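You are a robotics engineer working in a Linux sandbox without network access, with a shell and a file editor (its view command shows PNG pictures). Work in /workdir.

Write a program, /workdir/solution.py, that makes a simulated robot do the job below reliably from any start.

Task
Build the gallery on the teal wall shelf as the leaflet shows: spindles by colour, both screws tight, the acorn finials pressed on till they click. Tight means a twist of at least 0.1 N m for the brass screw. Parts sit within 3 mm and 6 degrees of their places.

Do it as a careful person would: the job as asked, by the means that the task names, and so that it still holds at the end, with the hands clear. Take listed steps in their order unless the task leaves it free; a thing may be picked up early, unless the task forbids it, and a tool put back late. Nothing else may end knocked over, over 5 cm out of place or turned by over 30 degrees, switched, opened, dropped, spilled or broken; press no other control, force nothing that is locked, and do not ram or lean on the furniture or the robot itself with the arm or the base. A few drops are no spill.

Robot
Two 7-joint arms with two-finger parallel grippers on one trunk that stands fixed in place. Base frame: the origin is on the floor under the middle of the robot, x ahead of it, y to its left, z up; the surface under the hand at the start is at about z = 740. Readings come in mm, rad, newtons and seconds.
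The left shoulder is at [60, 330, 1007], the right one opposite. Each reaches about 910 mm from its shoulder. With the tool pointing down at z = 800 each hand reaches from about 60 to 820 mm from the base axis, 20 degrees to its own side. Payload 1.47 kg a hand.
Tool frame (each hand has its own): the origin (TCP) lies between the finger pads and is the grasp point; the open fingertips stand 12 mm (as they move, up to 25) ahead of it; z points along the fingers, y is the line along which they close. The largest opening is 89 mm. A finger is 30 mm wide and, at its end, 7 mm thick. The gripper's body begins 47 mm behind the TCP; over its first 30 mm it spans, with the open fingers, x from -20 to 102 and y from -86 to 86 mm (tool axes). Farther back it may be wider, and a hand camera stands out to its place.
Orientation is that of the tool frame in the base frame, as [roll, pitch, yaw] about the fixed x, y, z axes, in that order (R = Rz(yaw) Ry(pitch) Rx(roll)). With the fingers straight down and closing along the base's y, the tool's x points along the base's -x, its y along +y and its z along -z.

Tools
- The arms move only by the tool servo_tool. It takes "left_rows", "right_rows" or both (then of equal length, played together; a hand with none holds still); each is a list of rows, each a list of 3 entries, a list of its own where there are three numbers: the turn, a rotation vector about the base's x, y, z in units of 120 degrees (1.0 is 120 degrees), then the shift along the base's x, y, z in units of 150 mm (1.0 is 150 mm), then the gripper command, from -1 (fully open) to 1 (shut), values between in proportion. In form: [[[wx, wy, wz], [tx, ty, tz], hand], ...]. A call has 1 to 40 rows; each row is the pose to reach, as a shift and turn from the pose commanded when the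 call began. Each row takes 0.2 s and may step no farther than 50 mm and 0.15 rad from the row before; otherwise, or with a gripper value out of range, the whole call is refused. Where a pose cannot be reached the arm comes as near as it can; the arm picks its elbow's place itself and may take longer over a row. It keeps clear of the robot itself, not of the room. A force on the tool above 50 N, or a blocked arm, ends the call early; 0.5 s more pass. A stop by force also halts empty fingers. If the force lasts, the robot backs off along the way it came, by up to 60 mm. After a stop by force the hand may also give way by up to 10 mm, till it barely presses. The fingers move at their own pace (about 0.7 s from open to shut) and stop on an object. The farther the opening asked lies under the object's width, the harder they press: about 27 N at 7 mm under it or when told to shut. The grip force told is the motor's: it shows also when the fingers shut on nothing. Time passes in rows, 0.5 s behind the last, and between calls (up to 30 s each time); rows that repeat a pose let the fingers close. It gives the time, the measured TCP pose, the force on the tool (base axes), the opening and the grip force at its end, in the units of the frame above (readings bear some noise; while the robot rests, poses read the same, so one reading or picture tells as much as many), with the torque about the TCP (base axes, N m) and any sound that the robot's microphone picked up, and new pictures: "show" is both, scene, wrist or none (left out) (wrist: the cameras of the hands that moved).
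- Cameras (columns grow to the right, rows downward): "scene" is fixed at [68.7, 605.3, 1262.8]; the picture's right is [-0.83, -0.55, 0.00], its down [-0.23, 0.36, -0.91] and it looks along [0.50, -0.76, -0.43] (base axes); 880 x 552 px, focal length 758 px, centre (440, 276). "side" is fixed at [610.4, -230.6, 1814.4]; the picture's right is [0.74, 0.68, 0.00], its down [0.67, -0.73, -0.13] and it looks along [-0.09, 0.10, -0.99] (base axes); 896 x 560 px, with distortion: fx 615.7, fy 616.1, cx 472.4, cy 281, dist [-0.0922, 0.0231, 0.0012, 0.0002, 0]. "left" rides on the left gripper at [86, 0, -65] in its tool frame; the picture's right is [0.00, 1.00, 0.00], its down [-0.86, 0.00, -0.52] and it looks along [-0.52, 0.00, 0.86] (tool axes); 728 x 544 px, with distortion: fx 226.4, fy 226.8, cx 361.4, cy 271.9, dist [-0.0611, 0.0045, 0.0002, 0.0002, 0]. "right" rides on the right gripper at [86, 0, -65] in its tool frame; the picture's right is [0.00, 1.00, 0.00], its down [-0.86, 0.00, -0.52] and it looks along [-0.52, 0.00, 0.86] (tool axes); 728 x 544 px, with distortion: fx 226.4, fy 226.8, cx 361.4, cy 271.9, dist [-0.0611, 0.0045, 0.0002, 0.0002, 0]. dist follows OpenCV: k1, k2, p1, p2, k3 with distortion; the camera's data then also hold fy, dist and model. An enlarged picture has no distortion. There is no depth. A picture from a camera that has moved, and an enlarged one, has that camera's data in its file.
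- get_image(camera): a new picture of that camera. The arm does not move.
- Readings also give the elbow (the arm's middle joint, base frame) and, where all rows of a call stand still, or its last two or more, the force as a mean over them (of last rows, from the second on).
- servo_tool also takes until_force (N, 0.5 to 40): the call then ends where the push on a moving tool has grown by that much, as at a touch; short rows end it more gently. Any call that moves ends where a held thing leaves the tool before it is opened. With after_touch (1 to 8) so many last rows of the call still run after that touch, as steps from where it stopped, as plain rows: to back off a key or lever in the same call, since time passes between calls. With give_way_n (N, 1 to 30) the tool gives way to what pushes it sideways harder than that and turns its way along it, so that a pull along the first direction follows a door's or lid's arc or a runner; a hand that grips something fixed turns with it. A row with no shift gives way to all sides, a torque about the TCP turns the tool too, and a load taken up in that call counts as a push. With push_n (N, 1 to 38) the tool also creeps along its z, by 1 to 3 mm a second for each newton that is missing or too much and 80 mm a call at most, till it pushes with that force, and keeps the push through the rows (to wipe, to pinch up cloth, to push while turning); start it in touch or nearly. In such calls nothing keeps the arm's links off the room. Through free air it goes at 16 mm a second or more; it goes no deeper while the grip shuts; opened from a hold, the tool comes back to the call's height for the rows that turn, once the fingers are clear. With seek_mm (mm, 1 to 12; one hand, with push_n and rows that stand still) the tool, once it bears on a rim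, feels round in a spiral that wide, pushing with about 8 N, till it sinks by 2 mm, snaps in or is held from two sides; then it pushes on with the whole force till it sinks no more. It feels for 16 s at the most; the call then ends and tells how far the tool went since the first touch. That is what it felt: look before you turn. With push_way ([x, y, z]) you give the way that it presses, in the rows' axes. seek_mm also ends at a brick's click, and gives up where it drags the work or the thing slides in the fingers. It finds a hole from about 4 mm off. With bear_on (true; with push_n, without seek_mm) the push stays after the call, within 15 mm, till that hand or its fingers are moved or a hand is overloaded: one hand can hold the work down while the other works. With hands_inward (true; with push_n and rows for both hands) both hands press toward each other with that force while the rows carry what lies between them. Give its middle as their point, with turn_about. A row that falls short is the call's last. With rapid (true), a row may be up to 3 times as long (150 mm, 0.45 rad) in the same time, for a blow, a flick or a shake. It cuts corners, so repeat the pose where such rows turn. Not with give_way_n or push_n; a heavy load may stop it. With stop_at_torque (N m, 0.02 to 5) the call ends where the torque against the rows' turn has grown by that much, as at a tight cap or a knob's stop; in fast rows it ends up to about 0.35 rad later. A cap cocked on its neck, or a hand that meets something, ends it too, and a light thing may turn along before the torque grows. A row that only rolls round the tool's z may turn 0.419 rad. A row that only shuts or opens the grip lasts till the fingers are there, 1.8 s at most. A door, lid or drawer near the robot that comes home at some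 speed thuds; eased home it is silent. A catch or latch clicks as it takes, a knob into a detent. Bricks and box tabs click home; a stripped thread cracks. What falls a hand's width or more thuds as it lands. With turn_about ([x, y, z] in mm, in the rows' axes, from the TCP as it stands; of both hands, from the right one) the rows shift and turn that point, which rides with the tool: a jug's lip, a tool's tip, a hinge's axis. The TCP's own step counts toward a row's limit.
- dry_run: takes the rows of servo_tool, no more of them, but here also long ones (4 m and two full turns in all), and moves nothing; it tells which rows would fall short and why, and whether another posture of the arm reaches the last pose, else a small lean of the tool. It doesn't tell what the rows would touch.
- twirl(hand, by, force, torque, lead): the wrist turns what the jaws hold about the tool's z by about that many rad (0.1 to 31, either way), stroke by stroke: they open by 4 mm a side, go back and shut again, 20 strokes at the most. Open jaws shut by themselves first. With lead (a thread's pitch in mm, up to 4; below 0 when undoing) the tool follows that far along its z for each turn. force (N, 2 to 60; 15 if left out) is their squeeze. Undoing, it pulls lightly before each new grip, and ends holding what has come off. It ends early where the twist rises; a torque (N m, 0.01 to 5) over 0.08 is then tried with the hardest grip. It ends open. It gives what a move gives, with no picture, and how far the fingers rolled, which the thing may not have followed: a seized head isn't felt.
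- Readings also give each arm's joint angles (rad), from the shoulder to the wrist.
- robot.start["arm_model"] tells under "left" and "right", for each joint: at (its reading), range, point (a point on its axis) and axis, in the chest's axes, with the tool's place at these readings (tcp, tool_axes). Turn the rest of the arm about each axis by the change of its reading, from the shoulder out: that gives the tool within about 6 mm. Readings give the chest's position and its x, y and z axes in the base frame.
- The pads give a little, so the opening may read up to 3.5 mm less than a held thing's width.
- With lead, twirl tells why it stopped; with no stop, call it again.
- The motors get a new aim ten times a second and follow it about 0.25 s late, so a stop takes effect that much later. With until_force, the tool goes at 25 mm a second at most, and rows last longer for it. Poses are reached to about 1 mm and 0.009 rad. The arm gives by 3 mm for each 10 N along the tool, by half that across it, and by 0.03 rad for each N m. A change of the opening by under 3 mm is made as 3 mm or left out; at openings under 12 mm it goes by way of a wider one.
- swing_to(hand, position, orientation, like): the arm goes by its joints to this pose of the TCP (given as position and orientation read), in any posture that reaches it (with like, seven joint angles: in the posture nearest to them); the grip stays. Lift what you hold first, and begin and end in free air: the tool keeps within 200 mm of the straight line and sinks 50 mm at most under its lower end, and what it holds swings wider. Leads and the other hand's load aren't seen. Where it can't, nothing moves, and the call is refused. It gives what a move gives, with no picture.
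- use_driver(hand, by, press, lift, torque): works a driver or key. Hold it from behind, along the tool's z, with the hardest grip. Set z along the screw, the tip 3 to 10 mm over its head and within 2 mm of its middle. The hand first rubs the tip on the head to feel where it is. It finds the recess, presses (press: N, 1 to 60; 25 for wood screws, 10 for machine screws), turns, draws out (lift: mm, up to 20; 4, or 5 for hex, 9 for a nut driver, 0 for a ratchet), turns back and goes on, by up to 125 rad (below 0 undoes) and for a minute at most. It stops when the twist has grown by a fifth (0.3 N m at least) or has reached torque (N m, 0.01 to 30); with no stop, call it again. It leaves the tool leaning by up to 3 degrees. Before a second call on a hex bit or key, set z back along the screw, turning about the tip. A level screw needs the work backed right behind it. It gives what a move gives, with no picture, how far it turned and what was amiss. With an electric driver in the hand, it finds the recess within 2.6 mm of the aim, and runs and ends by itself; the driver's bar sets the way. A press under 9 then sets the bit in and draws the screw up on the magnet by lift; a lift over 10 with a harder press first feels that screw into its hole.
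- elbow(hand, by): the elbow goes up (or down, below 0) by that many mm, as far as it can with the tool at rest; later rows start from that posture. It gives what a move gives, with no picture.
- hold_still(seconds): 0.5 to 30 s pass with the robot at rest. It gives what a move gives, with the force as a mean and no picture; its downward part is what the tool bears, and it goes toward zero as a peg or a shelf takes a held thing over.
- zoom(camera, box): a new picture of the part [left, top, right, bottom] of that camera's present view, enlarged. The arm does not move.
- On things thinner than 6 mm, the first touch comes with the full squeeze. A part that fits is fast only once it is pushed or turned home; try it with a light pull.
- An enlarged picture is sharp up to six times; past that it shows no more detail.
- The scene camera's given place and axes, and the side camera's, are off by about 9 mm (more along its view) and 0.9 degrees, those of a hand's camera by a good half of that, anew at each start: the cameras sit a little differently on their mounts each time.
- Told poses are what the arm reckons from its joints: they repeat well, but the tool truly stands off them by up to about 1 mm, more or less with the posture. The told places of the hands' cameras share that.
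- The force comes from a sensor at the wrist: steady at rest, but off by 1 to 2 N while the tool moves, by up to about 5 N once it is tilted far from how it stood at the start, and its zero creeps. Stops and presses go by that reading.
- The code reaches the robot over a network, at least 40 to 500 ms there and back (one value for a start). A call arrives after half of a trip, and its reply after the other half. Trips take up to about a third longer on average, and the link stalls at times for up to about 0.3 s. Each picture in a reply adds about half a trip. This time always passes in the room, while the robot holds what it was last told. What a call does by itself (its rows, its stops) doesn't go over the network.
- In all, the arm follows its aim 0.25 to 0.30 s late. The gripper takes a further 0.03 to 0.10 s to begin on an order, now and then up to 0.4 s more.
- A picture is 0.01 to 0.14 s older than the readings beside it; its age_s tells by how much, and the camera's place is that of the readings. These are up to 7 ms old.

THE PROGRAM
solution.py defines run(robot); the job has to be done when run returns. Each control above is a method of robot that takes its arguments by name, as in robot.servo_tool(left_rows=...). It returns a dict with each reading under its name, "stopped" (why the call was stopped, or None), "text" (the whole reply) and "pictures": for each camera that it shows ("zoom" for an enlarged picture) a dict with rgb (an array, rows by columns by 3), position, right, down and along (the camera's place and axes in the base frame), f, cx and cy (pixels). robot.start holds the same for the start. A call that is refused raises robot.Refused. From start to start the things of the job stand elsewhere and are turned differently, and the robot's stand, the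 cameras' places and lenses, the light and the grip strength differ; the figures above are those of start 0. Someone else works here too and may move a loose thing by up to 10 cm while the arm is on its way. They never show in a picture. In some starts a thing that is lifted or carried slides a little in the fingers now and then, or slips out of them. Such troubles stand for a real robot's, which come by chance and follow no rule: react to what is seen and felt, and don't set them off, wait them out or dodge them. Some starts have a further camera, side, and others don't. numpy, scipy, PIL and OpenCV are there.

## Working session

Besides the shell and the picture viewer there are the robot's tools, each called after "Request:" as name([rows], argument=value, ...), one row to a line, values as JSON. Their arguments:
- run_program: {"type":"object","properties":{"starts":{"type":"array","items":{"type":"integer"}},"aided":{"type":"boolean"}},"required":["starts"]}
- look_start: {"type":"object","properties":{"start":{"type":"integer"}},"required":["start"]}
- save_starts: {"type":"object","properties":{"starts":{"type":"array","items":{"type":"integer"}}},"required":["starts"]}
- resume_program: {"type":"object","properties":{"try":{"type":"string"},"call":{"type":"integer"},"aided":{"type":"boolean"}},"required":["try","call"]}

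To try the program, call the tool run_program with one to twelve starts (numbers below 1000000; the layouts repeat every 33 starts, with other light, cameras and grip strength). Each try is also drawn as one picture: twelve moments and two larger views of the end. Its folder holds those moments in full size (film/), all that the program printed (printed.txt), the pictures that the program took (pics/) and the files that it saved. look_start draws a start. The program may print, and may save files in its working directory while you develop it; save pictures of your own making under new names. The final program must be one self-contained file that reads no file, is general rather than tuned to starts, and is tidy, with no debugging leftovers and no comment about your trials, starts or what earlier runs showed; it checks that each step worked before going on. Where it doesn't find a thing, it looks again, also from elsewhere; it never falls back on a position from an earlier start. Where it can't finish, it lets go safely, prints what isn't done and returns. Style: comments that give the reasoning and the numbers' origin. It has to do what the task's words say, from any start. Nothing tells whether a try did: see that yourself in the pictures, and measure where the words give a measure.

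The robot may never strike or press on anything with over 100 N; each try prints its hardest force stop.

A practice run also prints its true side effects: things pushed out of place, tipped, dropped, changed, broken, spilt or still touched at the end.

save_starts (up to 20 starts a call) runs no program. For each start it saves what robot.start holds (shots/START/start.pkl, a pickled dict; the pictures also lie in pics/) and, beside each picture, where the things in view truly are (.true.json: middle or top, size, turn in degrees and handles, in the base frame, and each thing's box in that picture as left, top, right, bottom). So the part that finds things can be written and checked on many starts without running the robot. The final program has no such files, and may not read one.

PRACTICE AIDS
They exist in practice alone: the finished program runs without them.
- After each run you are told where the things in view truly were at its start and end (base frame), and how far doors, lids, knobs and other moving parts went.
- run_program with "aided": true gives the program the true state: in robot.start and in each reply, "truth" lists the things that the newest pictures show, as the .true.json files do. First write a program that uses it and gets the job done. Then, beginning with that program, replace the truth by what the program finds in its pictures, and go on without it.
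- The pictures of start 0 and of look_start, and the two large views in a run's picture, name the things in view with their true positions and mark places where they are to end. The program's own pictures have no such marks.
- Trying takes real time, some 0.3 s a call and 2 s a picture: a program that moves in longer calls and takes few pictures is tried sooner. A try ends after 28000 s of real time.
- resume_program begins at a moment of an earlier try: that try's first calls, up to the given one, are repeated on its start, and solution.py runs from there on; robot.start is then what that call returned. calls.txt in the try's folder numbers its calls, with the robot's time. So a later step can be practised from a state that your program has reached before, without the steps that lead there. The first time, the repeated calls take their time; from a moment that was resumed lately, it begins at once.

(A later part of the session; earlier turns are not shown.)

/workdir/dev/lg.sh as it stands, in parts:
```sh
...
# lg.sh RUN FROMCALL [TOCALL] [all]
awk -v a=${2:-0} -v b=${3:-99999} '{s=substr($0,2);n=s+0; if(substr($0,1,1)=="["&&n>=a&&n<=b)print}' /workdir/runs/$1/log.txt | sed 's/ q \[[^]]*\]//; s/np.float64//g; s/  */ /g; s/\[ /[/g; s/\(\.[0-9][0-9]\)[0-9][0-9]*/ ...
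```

```bash
cd /workdir; grep -n "drawn out\|TWIST\|TROUBLE\|CROSS\|tip at\|\] driver\|\] swing" runs/027_start31/log.txt | cut -c1-150 | head -70; for s in 20 22 23 25 28 29 30; do echo $s $(grep "drawn out\|TWIST" runs/027_start$s/log.txt | sed 's/.*drawn out/d/; s/.*TWIST/T/' | cut -c1-7 | tr '\n' ' '); done
```

```text
272:[262  481.1] TROUBLE the ferrule is not under the fingers 
313:[295  543.1] TROUBLE the ferrule is not where it was 
865:[734 1401.8] swing 1.8 78 40 [-0.44  0.49  0.27  1.68  1.22  1.4  -2.13]
872:[742 1416.5] driver 1.49 0.78 [-149.36   -1.75   55.01] [-1.75 -1.75]
874:[742 1416.5] CROSS -20.83396945083103 
875:[742 1416.5] swing 1.3 72 40 [-0.07  0.4  -0.16  1.79  1.42  1.43 -2.18]
881:[749 1424.9] driver 1.72 0.59 [-149.29   -2.25   55.25] [-0.25 -0.5 ]
883:[749 1424.9] CROSS -21.833164757498537 
887:[752 1430.8] tip at [-0.41 -0.07 -0.13]
896:[759 1448.6] drawn out -0.9
898:[760 1450.0] TWIST 0.33999999999999997 
899:[760 1450.0] swing 1.9 78 40 [ 0.68  0.56 -0.5   1.63  1.76  1.23 -2.08]
905:[767 1459.3] driver 1.82 0.66 [-149.42   -1.75   54.76] [0.5 0.5]
907:[767 1459.3] CROSS 1.9824875970159412 
908:[767 1459.3] swing 1.7 95 40 [ 0.13  0.75  0.18  1.27  1.26  1.31 -1.98]
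917:[777 1474.1] driver 1.64 0.80 [-149.36   -1.75   55.01] [-0.25  0.  ]
919:[777 1474.1] CROSS 6.752982305667473 
923:[780 1480.3] tip at [-0.01  0.   -1.1 ]
932:[787 1498.7] drawn out -0.5999999999999999
934:[788 1500.2] TWIST 0.07000000000000006 
935:[788 1500.2] swing 1.8 100 40 [ 0.08  0.85  0.27  1.12  1.14  1.37 -1.92]
941:[795 1508.3] driver 1.70 0.72 [-149.49   -1.75   54.52] [0.5 0. ]
943:[795 1508.3] CROSS -18.388002710380004 
947:[798 1514.4] tip at [ 0.15 -0.54 -0.52]
956:[805 1530.1] drawn out -0.30000000000000004
958:[806 1531.6] TWIST 0.030000000000000027 
959:[806 1531.6] swing 2.8 45 40 [-0.64  1.31  1.49  1.78 -2.44  0.3   1.15]
968:[816 1547.9] driver 1.52 0.59 [-149.55   -2.25   54.28] [ 0.25 -0.5 ]
970:[816 1547.9] CROSS -13.941457218966377 
974:[819 1553.8] tip at [-0.28 -0.07  1.34]
983:[826 1570.8] drawn out -1.7000000000000002
986:[829 1577.5] drawn out -1.4
989:[832 1584.4] drawn out -1.4
1002:[842 1616.2] TROUBLE servo_tool was refused: row 2 steps farther than a row can; nothing moved 
1016:[852 1634.0] swing 1.9 18 40 [ 0.59  0.33  0.01  1.82 -2.56  0.38  2.64]
1023:[860 1646.2] driver 1.90 0.77 [-149.39   -0.75   52.59] [-0.25 -0.75]
1025:[860 1646.2] CROSS -21.70146546476752 
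1026:[860 1646.2] swing 2.9 71 40 [-0.63  1.31  1.47  1.81 -0.33  0.19 -1.05]
1035:[870 1665.2] driver 1.93 0.79 [-149.33   -0.5    52.83] [-0.25  0.25]
1037:[870 1665.2] CROSS -18.771592120684144 
1041:[873 1671.0] tip at [ 0.66 -0.15  1.29]
1050:[880 1686.0] drawn out -0.29999999999999993
1052:[881 1687.5] TWIST 0.03999999999999998 
1053:[881 1687.5] swing 2.2 74 40 [ 0.76  0.55 -0.56  1.67  1.83  1.19 -2.08]
1062:[891 1703.7] driver 1.87 0.72 [-149.52   -0.5    52.11] [0.75 0.  ]
1064:[891 1703.7] CROSS -17.58668176638615 
1068:[894 1710.0] tip at [ 0.64  0.13 -1.29]
1077:[901 1725.5] drawn out -0.4999999999999999
1079:[902 1727.0] TWIST 0.08000000000000002 
1080:[902 1727.0] swing 2.8 45 40 [ 1.61  0.88 -1.37  1.95  2.48  0.95 -1.87]
1089:[912 1738.2] driver 1.46 0.73 [-149.65   -1.     51.63] [ 0.5 -0.5]
1091:[912 1738.2] CROSS -24.720877269832613 
1095:[915 1744.5] tip at [-0.03  0.07 -3.22]
1104:[922 1758.2] drawn out 0.0
1106:[923 1759.6] TWIST 0.08000000000000002 
1107:[923 1759.6] swing 2.0 98 40 [ 0.03  0.85  0.35  1.16  1.11  1.32 -1.92]
1116:[933 1773.7] driver 1.52 0.75 [-149.71   -1.     51.38] [0.25 0.  ]
1118:[933 1773.7] CROSS -24.110987973149843 
1122:[936 1779.8] tip at [ 0.4  -0.25 -0.07]
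1131:[943 1795.5] drawn out -0.30000000000000004
1133:[944 1797.0] TWIST 0.020000000000000018 
1134:[944 1797.0] swing 2.8 54 40 [-0.3   0.78  0.77  1.81 -1.09 -0.5   0.28]
1143:[954 1812.9] driver 1.66 0.65 [-150.02   -1.     50.17] [1.25 0.  ]
1145:[954 1812.9] CROSS -29.832891456814515 
1149:[957 1819.0] tip at [-0.25 -0.36 -0.11]
1158:[964 1833.8] drawn out -0.19999999999999996
1160:[965 1835.3] TWIST 0.03999999999999998 
1161:[965 1835.3] swing 2.2 78 40 [ 0.72  0.6  -0.56  1.61  1.81  1.29 -2.08]
1170:[975 1853.4] driver 1.90 0.77 [-150.25   -1.     49.2 ] [1. 0.]
1172:[975 1853.4] CROSS -26.65917500608511 
20 d -0.2 T 0.31 d -0.4 T 0.17
22 d 0.299 T 0.329 d -0.29 T 0.169
23 d 0.300 T 0.17 d -0.10 T 0.31
25 d -0.5 T 0.010 d -0.2 T -0.02 d -0.19 T 0.169 d -0.49 T 0.27
28 d -0.39 T 0.18 d -0.60 T 0.24
29 d -0.79 T 0.180 d -0.89 T 0.239
30 d -0.4 T 0.29 d -0.09 T 0.25
```

```bash
cd /workdir; for s in 20 25 31 28; do echo == $s; grep -B9 "TROUBLE the \(ferrule\|post\)" runs/027_start$s/log.txt | grep -v servo_tool | cut -c1-190; done; grep -l leant runs/027*/log.txt
```

```text
== 20
[154  295.7] view 36 right f 396
[156  300.3] view 37 right f 1336
[156  300.3] second look ferrule [ 645.01 -166.73  756.47] 6.4 -> ferrule [ 645.02 -166.59  756.49] [-0. -0.  1.] 6.3 [  1.   168.4    0.89]
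[156  300.3] inspect ferrule [ 645.02 -166.59  756.49] [-0. -0.  1.] [  1.   168.4    0.89] moved [-0.05  0.25  0.03]
[156  300.3] plan right Hold 2.6 [ 645.01 -166.6   778.93] yaw 120 tilt 0 34 -> [ 708.26 -171.74  766.46] yaw 165 tilt 0
[160  307.0] view 38 right f 1302
[160  307.0] approach [ 644.13 -167.04  756.5 ] [-0.01  0.    1.  ] 0.05298564106156547 1.059061648620677
[160  307.0] TROUBLE the ferrule is not under the fingers 
== 25
[204  364.6] view 51 right f 397
[206  369.9] view 52 right f 1337
[206  369.9] second look ferrule [ 475.47 -359.4   746.99] 6.4 -> ferrule [ 475.37 -359.37  747.  ] [-0.  0.  1.] 6.4 [  1.   168.31   0.89]
[206  369.9] inspect ferrule [ 475.37 -359.37  747.  ] [-0.  0.  1.] [  1.   168.31   0.89] moved [-0.67 -1.06  0.03]
[206  369.9] plan right Hold 2.7 [ 475.37 -359.37  769.44] yaw 75 tilt -0 34 -> [607.38  72.21 765.99] yaw 90 tilt 0
[210  376.4] view 53 right f 1345
[210  376.4] approach [ 475.37 -359.37  747.  ] [-0.  0.  1.] 0.0 0.0
[210  376.4] TROUBLE the ferrule is not under the fingers 
--
[236  425.1] seat [ 0.91 67.11] [ 0.62 -0.25 -0.15] [-0.77 -0.01 -0.56]
[236  425.1] SEATED? ferrule 0.99 [-0.22 -0.01 -0.4 ] [-0.1  -0.01 -0.  ]
[236  425.1] CHECKPOINT 236 5 cpu 121
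[238  433.7]    r swing_to   p [ 473.4 -298.6  870.2] yaw -90 tilt 19 w 29.9 0.1 F [0.1 0.  0.2] T [0.01 0.02 0.  ] q [ 0.27  0.02 -0.05  2.32 -0.4   0.93  2.06]  
[241  435.7] view 60 right f 397
[243  437.3] view 61 right f 1336
[243  437.3] second look ferrule [ 474.33 -360.1   747.  ] 0.0 -> ferrule [ 474.28 -360.09  747.  ] [-0. -0.  1.] 0.0 [  0.   101.56   0.  ]
[243  437.3] TROUBLE the ferrule is not where it was 
== 31
[256  468.7] view 78 right f 396
[258  474.4] view 79 right f 1336
[258  474.4] second look ferrule [545.96 -23.79 754.57] 6.4 -> ferrule [546.08 -23.71 754.57] [-0.  0.  1.] 6.5 [  1.   168.46   0.93]
[258  474.4] inspect ferrule [546.08 -23.71 754.57] [-0.  0.  1.] [  1.   168.46   0.93] moved [ 0.5  -0.25  0.02]
[258  474.4] plan right Hold 2.5 [546.08 -23.7  777.02] yaw -78 tilt 0 34 -> [656.48 -33.54 764.54] yaw 75 tilt 0
[262  481.1] view 80 right f 1250
[262  481.1] approach [546.08 -23.71 754.57] [-0.  0.  1.] 0.0 0.0
[262  481.1] TROUBLE the ferrule is not under the fingers 
--
[288  527.2] seat [ 0.94 86.15] [ 0.7  -0.9   0.02] [-0.41  0.39  0.24]
[288  527.2] SEATED? ferrule 1.00 [ 0.81  0.58 -0.09] [-0.19  0.43  0.04]
[288  527.2] CHECKPOINT 288 5 cpu 129
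[291  534.4] view 87 right f 396
[293  536.5] view 88 right f 1337
[293  536.5] second look ferrule [546.08 -23.71 754.57] 0.0 -> ferrule [546.08 -23.71 754.57] [-0.  0.  1.] 0.0 [  0.   101.54   0.  ]
[295  543.1] view 89 right f 1279
[295  543.1] second look ferrule [ 531.92 -100.32  754.54] 4.8 -> ferrule [ 531.88 -100.19  754.56] [0. 0. 1.] 6.6 [  1.   199.46   0.94]
[295  543.1] TROUBLE the ferrule is not where it was 
== 28
[111  229.1] second look post [693.44 205.49 759.74] 2.1 -> post [693.55 205.53 759.77] [-0.07  1.    0.  ] 1.4 [  0.67 183.94   0.72]
[113  234.0] view 33 left f 835
[113  234.0] second look post [691.88 205.42 759.73] 2.1 -> post [692.03 205.24 759.74] [-0.03  1.    0.  ] 1.3 [  0.65 182.5    0.72]
[115  236.4] view 34 left f 834
[115  236.4] second look post [693.53 205.5  759.73] 2.1 -> post [693.76 205.43 759.76] [-0.07  1.    0.  ] 1.5 [  0.67 183.94   0.72]
[117  238.9] view 35 left f 824
[117  238.9] second look post [692.53 220.38 759.73] 1.6 -> post [692.02 205.37 759.73] [-0.03  1.    0.  ] 1.3 [  0.65 182.51   0.71]
[119  241.3] view 36 left f 824
[119  241.3] second look post [692.53 220.37 759.73] 1.6 -> post [692.03 205.26 759.73] [-0.03  1.    0.  ] 1.3 [  0.66 184.02   0.72]
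[119  241.3] TROUBLE the post is not where it was 
```

```bash
cd /workdir; wc -l src/*.py; cat src/h_job.py
```

```text
   103 src/a_head.py
   281 src/b_shapes.py
   297 src/c_vision.py
   429 src/d_arm.py
   141 src/e_calib.py
   297 src/f_world.py
   297 src/g_plan.py
   465 src/h_job.py
   219 src/i_screws.py
   162 src/j_run.py
  2691 total


# ---------------------------------------------------------------------------------------------
# Looking, taking and putting
# ---------------------------------------------------------------------------------------------

ALONG_X = np.array([-20, 0, 20, 160, 180, 200]) * DEG  # hand yaws that lay the picture's long side along the board
# The pushes in N that end a descent. The arm's lag adds some 10 N, and the fingers hold 20 N by friction.
PUSH = {POST: 10, FERRULE: 6, SPINDLE: 10, RAIL: 10, SCREW: 8, FINIAL: 5}
FINIAL_PRESS = 18  # N; a finial clicks at 13 to 15
SEATED = 1.5  # a part that stops short by more than this stands on the rim; the lowest rim is 3 mm high


def tool_for(seat_pose, shape, held, tool):
    """The pose nearest to `tool` that has the held part at the seat."""
    part = tool @ held
    axis = np.cross(part[:3, 2], seat_pose[:3, 2])
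    part = turned(part, unit(axis) * angle_between(part[:3, 2], seat_pose[:3, 2]), part[:3, 3])
    if shape.profile is None:
        period = 2 * np.pi / len(HOLDS[shape][0].faces)
        twist = azimuth((inverse(part) @ seat_pose)[:, 0])
        part = part @ frame(rz((twist + period / 2) % period - period / 2))
    return frame(part[:3, :3], seat_pose[:3, 3]) @ inverse(held)


def furthest_move(shape, a, b):
    """How far the part's outline lies apart at two poses; a turned part may spin."""
    points = shape.points * ((1, 1, 1) if shape.profile is None else (0, 0, 1))
    return float(np.linalg.norm(apply(a, points) - apply(b, points), axis=1).max())


def measure_held(errand, view, others=Solids()):
    """Measures how the part lies in the fingers, where its weight or a push may have slid or swung it.

    One picture cannot tell a shift along the line of sight, so once the part has been seen in the
    hand, any change is put down to a slide up or down.
    """
    tool, held = view.tool, errand.held
    down, first_down = (unit(-pose[2, :3] * (1, 0, 1)) for pose in (tool, errand.pick))
    ways = [down] + [first_down] * (not errand.measured and angle_between(down, first_down) > 0.3)
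    spread = (0.25, 0.3, 1.5, 0.01, 0.03, 0.01) if errand.measured else (0.7, 0.4, 0.7, 0.01, 0.03, 0.01)
    axes = tool[:3, :3] @ np.stack([np.cross(EY, down), EY, down], 1)
    grip = apply(held, np.mean(errand.hold.zone) * UP)
    for slides, swings, enough in ((range(-4, 11, 2), [0], 0.82), (range(-8, 27, 2), [0, -8, 8, -16, 16], 0.72)):
        guesses = [(0.06 * bool(slide or swing), tool @ shifted(turned(held, swing * DEG * EY, grip), slide * way))
                   for way, slide, swing in itertools.product(ways, slides, swings)]
        share, pose = best_fit(errand.thing.shape, guesses, view, spread, others, axes=axes)
        log('held', '%.2f' % share, apply(inverse(tool) @ pose, errand.thing.shape.middle) - apply(held, errand.thing.shape.middle), turn_between(held, inverse(tool) @ pose) / DEG)
        if share > enough:
            errand.held, errand.measured = inverse(tool) @ pose, True
            errand.arm.load = apply(errand.held, errand.thing.shape.points)
            return
    raise Trouble(f"the {errand.thing.kind.name} is not seen in the fingers")


def feel_in(arm, goal, force, spots):
    """Lowers the tool to the goal; where its load lands on the rim, it tries again at the next of the spots.

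    The fits are closer than the arm's repeatability of some 0.4 mm. Spot 0 is the goal itself, and
    the others wind outward from it like a sunflower's seeds. Gives how far short it ended.
    """
    for k in spots:
        aside = shifted(goal, 0.35 * np.sqrt(k) * rz(2.4 * k) @ EX)
        if k:
            arm.line(shifted(aside, (arm.pose[2, 3] - goal[2, 3] + 1.5) * UP))
        arm.line(shifted(aside, -(2 + 0.4 * force) * UP), 2, until_force=force)
        short = arm.pose[2, 3] - goal[2, 3]
        log('peck', k, arm.pose[:3, 3] - goal[:3, 3], arm.value('wrist_force'))
        if short < SEATED:
            break
    return short


class Bench:
    """The two arms and what they know of the place."""

    def __init__(self, robot):
        self.left, self.right = self.arms = [Arm(robot, "left"), Arm(robot, "right")]
        self.world, self.steps = None, []
        self.focus = np.array([560, -80, 770.0])  # the place last worked at
        self.shelf_in_doubt = False
        self.homes = {}  # where the things that are not built in were first taken from

    # ----- looking

    def survey(self, arm, solids):
        """Four pictures from above that cover this arm's half of the board and the table around it."""
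        views = []
        for x, y in ((-110, 70), (90, 70), (90, 340), (-110, 340)):
            centre = apply(self.world.shelf, (x, arm.side * y, -SHELF_HEIGHT))
            arm.look_from_above(centre, 340, solids, yaws=ALONG_X)
            views.append(arm.look_at(centre, 175))
        arm.park(solids)
        return views

    def get_ready(self, setbacks):
        """Finds the shelf, calibrates both hands on it and takes stock. Each new try starts from another place."""
        ground = unknown_ground()
        middle = np.array([520, -80, 770.0]) + 90 * bool(setbacks) * rz(2.4 * len(setbacks)) @ EX
        self.left.park(ground)
        self.right.look_from_above(middle, 370, ground, yaws=ALONG_X)
        shelf = find_shelf(self.right.look_at(middle + 40 * EX, 420))
        self.world = world = World(calibrate(self.right, shelf))
        views = self.survey(self.right, ground)
        self.left.mount.offset = self.left.mount.offset + world.shelf[:3, 3] - calibrate(self.left, world.shelf)[:3, 3]
        views += self.survey(self.left, ground)
        world.find_board(views)
        world.find_long(RAILS, views, world.shelf[:3, 3], 400)
        world.find_long(DRIVERS, views, world.shelf[:3, 3], 400)
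        world.find_long(LEAFLETS, views, apply(world.shelf, (330, 0, 0)), 200)
        for thing in world.find_small(views):  # each gets a close look before it is gripped
            if thing.merit > LIKELY / 2 and world.lacks(thing.kind) and world.has_room_for(thing):
                world.things.append(thing)
        self.steps = leaflet_steps(world.shelf)

    def make_way_for(self, arm):
        (self.left if arm is self.right else self.right).park(self.world.solids())

    def arm_for(self, point):
        arm = min(self.arms, key=lambda arm: np.linalg.norm(arm.shoulder - point))
        self.make_way_for(arm)
        return arm

    def look_about(self, place, height, effort=6):
        """Takes in what lies about that place."""
        arm = self.arm_for(place)
        arm.look_from_above(place, height, self.world.solids())
        view = arm.look_at(place, 0.55 * height)
        self.world.observe(view, arm.look_at, effort)
        return view

    def search(self, kind, height):
        """Looks the table over patch by patch, the nearest first, for one more small part or for a long one."""
        world, views, known = self.world, [], len(self.world.loose(kind))
        patches = [apply(world.shelf, (x, y, -SHELF_HEIGHT)) for x in (-160, 0, 170) for y in range(-450, 451, 180)]
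        for patch in [self.focus] + sorted(patches, key=lambda patch: np.linalg.norm(patch - self.focus)):
            with contextlib.suppress(Trouble):
                views.append(self.look_about(np.r_[patch[:2], world.board_top], height, 12 * (kind in SMALL_KINDS)))
                if kind in LONG_KINDS:
                    world.find_long(kind, views, world.shelf[:3, 3], 400)
            log('search', kind.name, patch, len(world.loose(kind)))
            if len(world.loose(kind)) > known if kind in SMALL_KINDS else any(it.sure for it in world.loose(kind)):
                return

    def inspect(self, errand):
        """Looks at the errand's part from above, where it may have been moved; gives it and the camera's place."""
        arm, world, kind, place = errand.arm, self.world, errand.thing.kind, errand.thing.middle
        arm.look_from_above(place, 210, world.solids(), near=errand.q_pick)
        view = arm.look_at(place, NUDGE + 0.7 * kind.shape.radius * (kind in LONG_KINDS))
        world.observe(view, arm.look_at, 4)
        if kind in LONG_KINDS:
            world.find_long(kind, [view], place, NUDGE)
        thing = min(world.loose(kind), key=lambda other: np.linalg.norm(other.middle - place), default=None)
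        if thing is not None and np.linalg.norm(thing.middle - place) < 30:
            thing.set_aside = errand.thing.set_aside
            if kind in SMALL_KINDS:
                world.things.remove(thing)
                thing = world.second_look(thing, arm.look_at(thing.middle, kind.shape.radius + 10), [kind])
                world.things += [thing] if thing else []
            if thing is not None:
                log('inspect', thing.kind.name, thing.middle, thing.pose[:3, 2], np.array(thing.debug), 'moved', thing.middle - place)
                return thing, view.eye
        raise Trouble(f"the {kind.name} is not where it was")

    def follow_shelf(self):
        """Measures the shelf anew. It stands loose on its mat, and takes along what is built on it."""
        world, middle = self.world, apply(self.world.shelf, SHELF.middle * (1, 1, 0))
        arm = self.arm_for(middle)
        arm.look_from_above(middle, 270, world.solids())
        view = arm.look_at(middle, 230)
        built = [thing for thing in world.things if thing.seat is not None]
        whole = Group([(SHELF, world.shelf)] + [(thing.shape, thing.pose) for thing in built])

        def fitted(move):
            for reach in (4, 2):
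                move = fit(whole, move, [view], (5, 5, 0.01, 1e-4, 1e-4, 0.03), reach, pivot=apply(move, middle))
            return agreement(whole, move, [view], tolerance=0.6)[0], move

        # Once the rail is on, it hides much of the shelf and is the better mark.
        shape, pose = next(((thing.shape, thing.pose) for thing in built if thing.kind is RAILS), (SHELF, world.shelf))
        guesses = [turned(pose, twist * UP, middle) for twist in np.arange(-20, 20.1, 1) * DEG]
        found = Plan([view], pose[:3, 3], 330, 1.5).search(shape, guesses, NUDGE, pieces=200)
        share, move = max(map(fitted, [np.eye(4)] + [it @ inverse(pose) for _, it in found[:3]]), key=rating)
        log('shelf', share, apply(move, middle) - middle, turn_between(np.eye(4), move) / DEG)
        if share < 0.7:
            raise Trouble("the shelf is not seen")
        if furthest_move(SHELF, world.shelf, move @ world.shelf) > 2.5:  # less may be the arm's own error
            for holder in built + sum(self.steps, []):
                holder.pose = move @ holder.pose
            world.shelf = move @ world.shelf

    def measure_seat(self, view, seat, hiding=Solids()):
        """The seat's pose as this picture shows it, from the shelf and from what the part will touch there."""
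        built = [(t.shape, t.pose) for t in self.world.things if t.seat is not None and t is not seat.thing]
        points = apply(seat.pose, seat.kind.shape.points)
        built.append((SHELF, self.world.shelf))
        touched = [shape.solids.moved(pose).distance(points).min() < 2 for shape, pose in built]
        others = sum((shape.solids.moved(pose) for (shape, pose), it in zip(built, touched) if not it), hiding)
        group, spread = Group(list(itertools.compress(built, touched))), (1.5, 1.5, 0.3, 0.002, 0.002, 0.004)
        guesses = [(0, np.eye(4))] + [(0.15, frame(origin=way)) for way in circle(4.5, 6)]
        _, error = best_fit(group, guesses, view, spread, others, reach=3.5, pivot=seat.rim)
        error = fit(group, error, [view], spread, 1.5, others=others, pivot=seat.rim)
        if seat.kind is SCREWS:  # its hole is in the rail, which has play on the posts
            group = Group([part for part in built if part[0] is RAIL])
            error = fit(group, error, [view], spread, 1.5, others=hiding, pivot=apply(error, seat.rim))
        share, length = agreement(group, error, [view], others)
        log('seat', np.array([share, length]), apply(error, seat.rim) - seat.rim, turn_between(np.eye(4), error) * 1e3)
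        self.shelf_in_doubt |= share < 0.45 or np.linalg.norm(apply(error, seat.rim) - seat.rim) > 4
        if share < 0.45 or length < 25:
            raise Trouble(f"the place of a {seat.kind.name} is not seen")
        return error @ seat.pose

    def sight(self, seat, view):
        """The pose in which the picture shows the seat's part at or near its place, or None."""
        shape, others = seat.kind.shape, self.world.solids(seat.thing).near(seat.rim, 200)
        try:
            seen = self.measure_seat(view, seat, shape.solids.grown(0.5).moved(seat.pose))
        except Trouble:
            return None
        guesses = [(0.05 * way.any(), shifted(seen, way)) for way in (0 * UP, *circle(2, 4), 2 * UP, 4 * UP, 7 * UP)]
        others = others.moved(seen @ inverse(seat.pose))
        share, pose = best_fit(shape, guesses, view, (0.7, 0.7, 1, 0.03, 0.03, 0.03), others)
        log('SEATED?', seat.kind.name, '%.2f' % share, apply(pose, shape.middle) - apply(seen, shape.middle), turn_between(seen, pose) / DEG)
        return seat.pose @ inverse(seen) @ pose if share > 0.7 else None

    def face(self, seat):
        """Brings a camera in front of the seat and a little above, where nothing hides it; gives that arm."""
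        arm, solids = self.arm_for(seat.rim), self.world.solids()
        for distance in (170, 220):
            eye = seat.rim + distance * self.world.shelf[:3, :3] @ unit(np.array([-1, 0, 0.8]))
            pose, q = arm.lookout(eye, seat.rim, solids)
            if pose is not None:
                arm.travel(pose, q, solids)
                return arm
        raise Trouble(f"no camera gets a sight of the {seat.kind.name}")

    def look_into(self, seat, arm):
        """The pose of the seat's part, or None. What the first picture has against it, a second must bear out."""
        points = np.vstack([apply(seat.pose, seat.kind.shape.core), seat.rim + circle(35, 8)])
        pose = self.sight(seat, arm.look(points))
        return pose if seat.has(pose) else self.sight(seat, self.face(seat).look(points))

    def vacate(self, seat, pose):
        """The seat's part counts as loose again, at that pose if it was seen."""
        thing, seat.thing, seat.checked, self.focus = seat.thing, None, False, seat.rim
        thing.seat, thing.askew, thing.pose = None, True, thing.pose if pose is None else pose
        self.look_about(seat.rim, 220)
        raise Trouble(f"the {seat.kind.name} is not in its seat")

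    def confirm(self, seat, arm):
        pose = self.look_into(seat, arm)
        if not seat.has(pose):
            self.vacate(seat, pose)

    # ----- taking a part

    def choose(self, seats, setbacks):
        """The handiest errand for one of the seats. What lies where there have been setbacks comes last."""
        def wanted():
            return [thing for kind in kinds for thing in world.loose(kind)]

        def cheapest(things, seats):
            errands = [plan(self.arms, thing, [seat for seat in seats if seat.kind is thing.kind], world, self.arms)
                       for thing in things]
            return min(filter(None, errands), default=None, key=lambda errand: errand.cost - 3 * errand.thing.set_aside
                       + 4 * sum(np.linalg.norm(errand.thing.middle - place) < 15 for place in setbacks))

        world, kinds = self.world, list(dict.fromkeys(seat.kind for seat in seats))
        errand = cheapest(wanted(), seats)
        if errand is None:  # what is known may not lie quite as thought, and there may be more
            for thing in wanted():
                self.look_about(thing.middle, 200)
            for kind in [kind for kind in kinds if world.lacks(kind) or kind in LONG_KINDS][:1]:
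                self.search(kind, (300 if kind in LONG_KINDS else 220) + 40 * (len(setbacks) % 3))
            errand = cheapest(wanted(), seats)
        if errand is None:  # a neighbour may be in the fingers' way
            errand = cheapest([other for kind in (FERRULES, SCREWS, FINIALS) for other in world.loose(kind) if any(
                0 < thing.solids.distance(other.middle[None])[0] < 45 for thing in wanted())], [])
        if errand is None:
            raise NoGrip(f"no {kinds[0].name} is found that can be gripped")
        return errand

    def approach(self, arm, thing, seats, last_eye):
        """Brings the open fingers over the part and measures it from there; gives the errand to go by."""
        world, shape = self.world, thing.shape
        sight = (last_eye - thing.middle) / (last_eye - thing.middle)[2]
        for _ in range(3):
            errand = plan([arm], thing, seats, world, self.arms)
            if errand is None:
                raise Trouble(f"no grip on the {thing.kind.name} has room")
            log('plan', arm.name, type(errand.hold).__name__, '%.1f' % errand.cost, errand.pick[:3, 3], yt(errand.pick), errand.opening, '->', errand.seat.pose[:3, 3], yt(errand.place))
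            arm.tried = [errand.pick, errand.place]
            above = shifted(errand.pick, clearing(thing.top, errand.pick, errand.opening) * UP)
            arm.set_grip(errand.opening)
            arm.go_over(above, errand.q_pick, world.solids())
            if hidden_share(arm, above, thing.core, world.solids(thing)) > 0.6:  # as behind the backboard
                return errand
            view, before = arm.look_at(thing.middle, shape.radius + 10), thing.pose
            # From above it is hard to tell whether a thing at the board's edge is on the board or beside it.
            at_edge = abs(world.beyond_board(thing.middle)) < shape.radius + 5
            foot = apply(before, shape.points)[:, 2].min()
            guesses = [(0.01 * abs(lift), shifted(before, lift * sight))
                       for lift in np.linspace(-1, 1, 5) * BOARD_THICKNESS
                       if not lift or at_edge and world.table - 1.5 < foot + lift < world.board_top + 1.5]
            spread = world.spread(thing) if thing.kind in LONG_KINDS else (2, 2, 0.4, 0.04, 0.04, 0.1)
            others = world.solids(thing).near(thing.middle, 150)
            share, pose = best_fit(shape, guesses, view, spread, others, tolerance=0.45, reach=2.5)
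            log('approach', apply(pose, shape.middle), pose[:3, 2], share, furthest_move(shape, before, pose))
            if share < 0.5:
                raise Trouble(f"the {thing.kind.name} is not under the fingers")
            thing.pose = pose
            if furthest_move(shape, before, pose) < 2:
                break
        errand.pick = shifted(errand.pick, (thing.middle - apply(before, shape.middle)) * (1, 1, 0))
        return errand

    def pick(self, errand):
        """Shuts the fingers on the part and notes how it lies in them."""
        arm, thing, above = errand.arm, errand.thing, errand.arm.aimed
        if arm.line(errand.pick, 8, until_force=4):
            if arm.pose[2, 3] - errand.pick[2, 3] > 2.5:
                arm.move(above)
                raise Trouble(f"the fingers met something at the {thing.kind.name}")
            arm.rise(0.7)
        arm.set_grip(0)
        if abs(arm.opening - errand.hold.width) > 3:
            arm.set_grip(errand.opening)
            arm.move(above)
            raise Trouble(f"the fingers did not get the {thing.kind.name}")
        held = inverse(arm.pose) @ thing.pose
        if (errand.place @ held)[:3, 2] @ errand.seat.pose[:3, 2] < 0 and thing.shape is FERRULE:  # either end up
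            held = held @ frame(ry(np.pi), FERRULE_HEIGHT * UP)
        log('picked', held[:3, 3], held[:3, 2], arm.value('wrist_force'))
        errand.pick, errand.held = arm.pose, errand.hold.squared(thing.shape, held)
        arm.load, thing.pose, thing.askew = apply(errand.held, thing.shape.points), arm.pose @ errand.held, False
        if thing.kind is DRIVERS:
            self.homes.setdefault(DRIVERS, thing.pose)
        self.world.things.remove(thing)

    @contextlib.contextmanager
    def holding(self, seats, setbacks):
        """Takes up a part for one of the seats, if need be after setting it or a neighbour aside.

        If it is still in the hand afterwards, it goes back.
        """
        for _ in range(4):
            errand = self.choose(seats, setbacks)
            self.focus = errand.thing.middle
            self.make_way_for(errand.arm)
            thing, eye = self.inspect(errand)
            errand = self.approach(errand.arm, thing, [seat for seat in seats if seat.kind is thing.kind], eye)
            self.pick(errand)
            try:
                errand.arm.rise(40, 10)
                if errand.seat in seats:
                    yield errand
                    return
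                self.set_aside(errand)
            finally:
                if errand.held is not None:
                    self.put_back(errand)
        raise Trouble(f"no grip takes a {seats[0].kind.name} to its place")

    # ----- putting it down

    def let_go(self, errand, pose):
        arm, thing = errand.arm, errand.thing
        arm.load, errand.held, thing.pose = np.zeros((0, 3)), None, pose
        self.world.things.append(thing)
        arm.set_grip(errand.hold.width + 2 * SLACK)
        arm.rise(max(clearing(thing.top, arm.pose, arm.opening), 15))

    def put_back(self, errand):
        """Takes the part back to where it came from or, if it has slipped out, looks where it fell."""
        arm, thing = errand.arm, errand.thing
        with contextlib.suppress(Trouble):
            arm.rise(30)
        for home in (self.homes.get(thing.kind, thing.pose), thing.pose, None):
            with contextlib.suppress(Trouble):
                if len(arm.load):
                    goal = shifted(arm.aimed, (self.world.table - apply(arm.aimed, arm.load)[:, 2].min()) * UP)
                    if home is not None:  # with no way back, it is set down right here
                        goal = tool_for(home, thing.shape, errand.held, errand.pick)
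                        arm.go_over(shifted(goal, 40 * UP), errand.q_pick, self.world.solids())
                    short = feel_in(arm, goal, 3, range(8 if thing.shape is SPINDLE else 1))  # the rack has holes too
                    if short < 25 or home is None:
                        return self.let_go(errand, arm.pose @ errand.held)
        if errand.held is not None:
            self.focus, arm.load = np.r_[arm.pose[:2, 3], self.world.board_top], np.zeros((0, 3))
            arm.set_grip(FULL_OPENING / 2)
            self.look_about(self.focus, 260)

    def set_aside(self, errand):
        arm = errand.arm
        arm.go_over(shifted(errand.place, 25 * UP), errand.q_place, self.world.solids())
        arm.line(shifted(errand.place, -1 * UP), 5, until_force=3)
        errand.thing.set_aside = True
        self.let_go(errand, arm.pose @ errand.held)

    def goal_for(self, errand, seen):
        """The tool's pose that has the part at the seat as seen, unless that takes the arm down onto the board."""
        arm = errand.arm
        goal = tool_for(seen, errand.thing.shape, errand.held, arm.aimed)
        q = arm.follow(arm.aimed, goal, arm.joints)
        if q is not None and arm.link_room(q, self.world.solids()) < -3:
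            raise Trouble(f"the {errand.thing.kind.name} has swung too far in the fingers")
        return goal

    def line_up(self, errand, seen):
        """Measures part and seat in one picture, so that the arm's error drops out; gives the seat's pose."""
        arm, seat, shape = errand.arm, errand.seat, errand.thing.shape
        hover = seat.hover - 40 * self.world.shelf[:3, 0] * (shape is RAIL)  # right over its seat, the rail hides it
        for _ in range(3):
            arm.move(shifted(self.goal_for(errand, seen), hover), 10)
            view = arm.look(np.vstack([apply(arm.pose @ errand.held, shape.points), seat.rim + circle(45, 8)]))
            measure_held(errand, view)
            part = view.tool @ errand.held
            seen = self.measure_seat(view, seat, shape.solids.grown(0.5).moved(part))
            if furthest_move(shape, part, shifted(self.goal_for(errand, seen) @ errand.held, hover)) < 4.5:
                break
        return seen

    def insert(self, errand):
        arm, seat, shape, seen = errand.arm, errand.seat, errand.thing.shape, errand.seat.pose
        in_front = 40 * self.world.shelf[:3, 0] * (shape is RAIL)
        above = shifted(tool_for(seen, shape, errand.held, errand.place), seat.hover - in_front)
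        arm.go_over(above, errand.q_place, self.world.solids())
        clicks, spots = arm.clicks, itertools.count(1)
        for attempt in range(6):
            seen = self.line_up(errand, seen)
            goal = self.goal_for(errand, seen)
            if shape is RAIL:
                arm.move(shifted(goal, seat.hover), 10)
            arm.move(shifted(goal, (seat.entry + 2) * UP), 6)
            if shape is FINIAL:  # its socket is a millimetre wider all round than the screw's head
                arm.line(shifted(goal, -3 * UP), 2, until_force=PUSH[shape])
                if arm.clicks == clicks:
                    arm.press(FINIAL_PRESS)
                if arm.clicks > clicks:
                    break
            elif shape is SCREW:  # each landing swings it a little between the pads, so it is looked at again
                miss = feel_in(arm, goal, PUSH[shape], [max(attempt - 1, 0)]) - seat.entry
                sight = unit(errand.held[:3, 3] - arm.camera[:3, 3])
                drop = -arm.pose[2, :3] @ sight
                if abs(miss) < 5 and drop > 0.5:  # on the rail, the tip's height tells how far it is from the camera
                    errand.held = shifted(errand.held, miss / drop * sight)
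            else:
                feel_in(arm, goal, PUSH[shape], [0, *itertools.islice(spots, 3)])
            # A part that stands on the rim may have slid up in the fingers while the tool went all the way.
            allowed = SEATED + 1.0 * (shape is FINIAL)
            if arm.pose[2, 3] - goal[2, 3] < allowed:
                view = arm.look(np.vstack([apply(arm.pose @ errand.held, shape.points), seat.rim + circle(25, 8)]))
                with contextlib.suppress(Trouble):
                    measure_held(errand, view, self.world.solids().near(seat.rim, 150).moved(seen @ inverse(seat.pose)))
                part = arm.pose @ errand.held
                if part[2, 3] - seen[2, 3] < allowed and angle_between(part[:3, 2], UP) < 8 * DEG:
                    break
            arm.line(shifted(arm.aimed, (seen[2, 3] + seat.hover[2] - (arm.pose @ errand.held)[2, 3]) * UP), 10)
        else:
            raise Trouble(f"the {seat.kind.name} does not go in")
        log('INSERTED', seat.kind.name, (arm.pose @ errand.held)[:3, 3] - seen[:3, 3], arm.value('wrist_force'), arm.clicks - clicks)
        seat.thing, errand.thing.seat, seat.fast = errand.thing, seat, shape is FINIAL and arm.clicks > clicks
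        self.let_go(errand, seat.pose)
        if not seat.fast:
            self.confirm(seat, arm)
```

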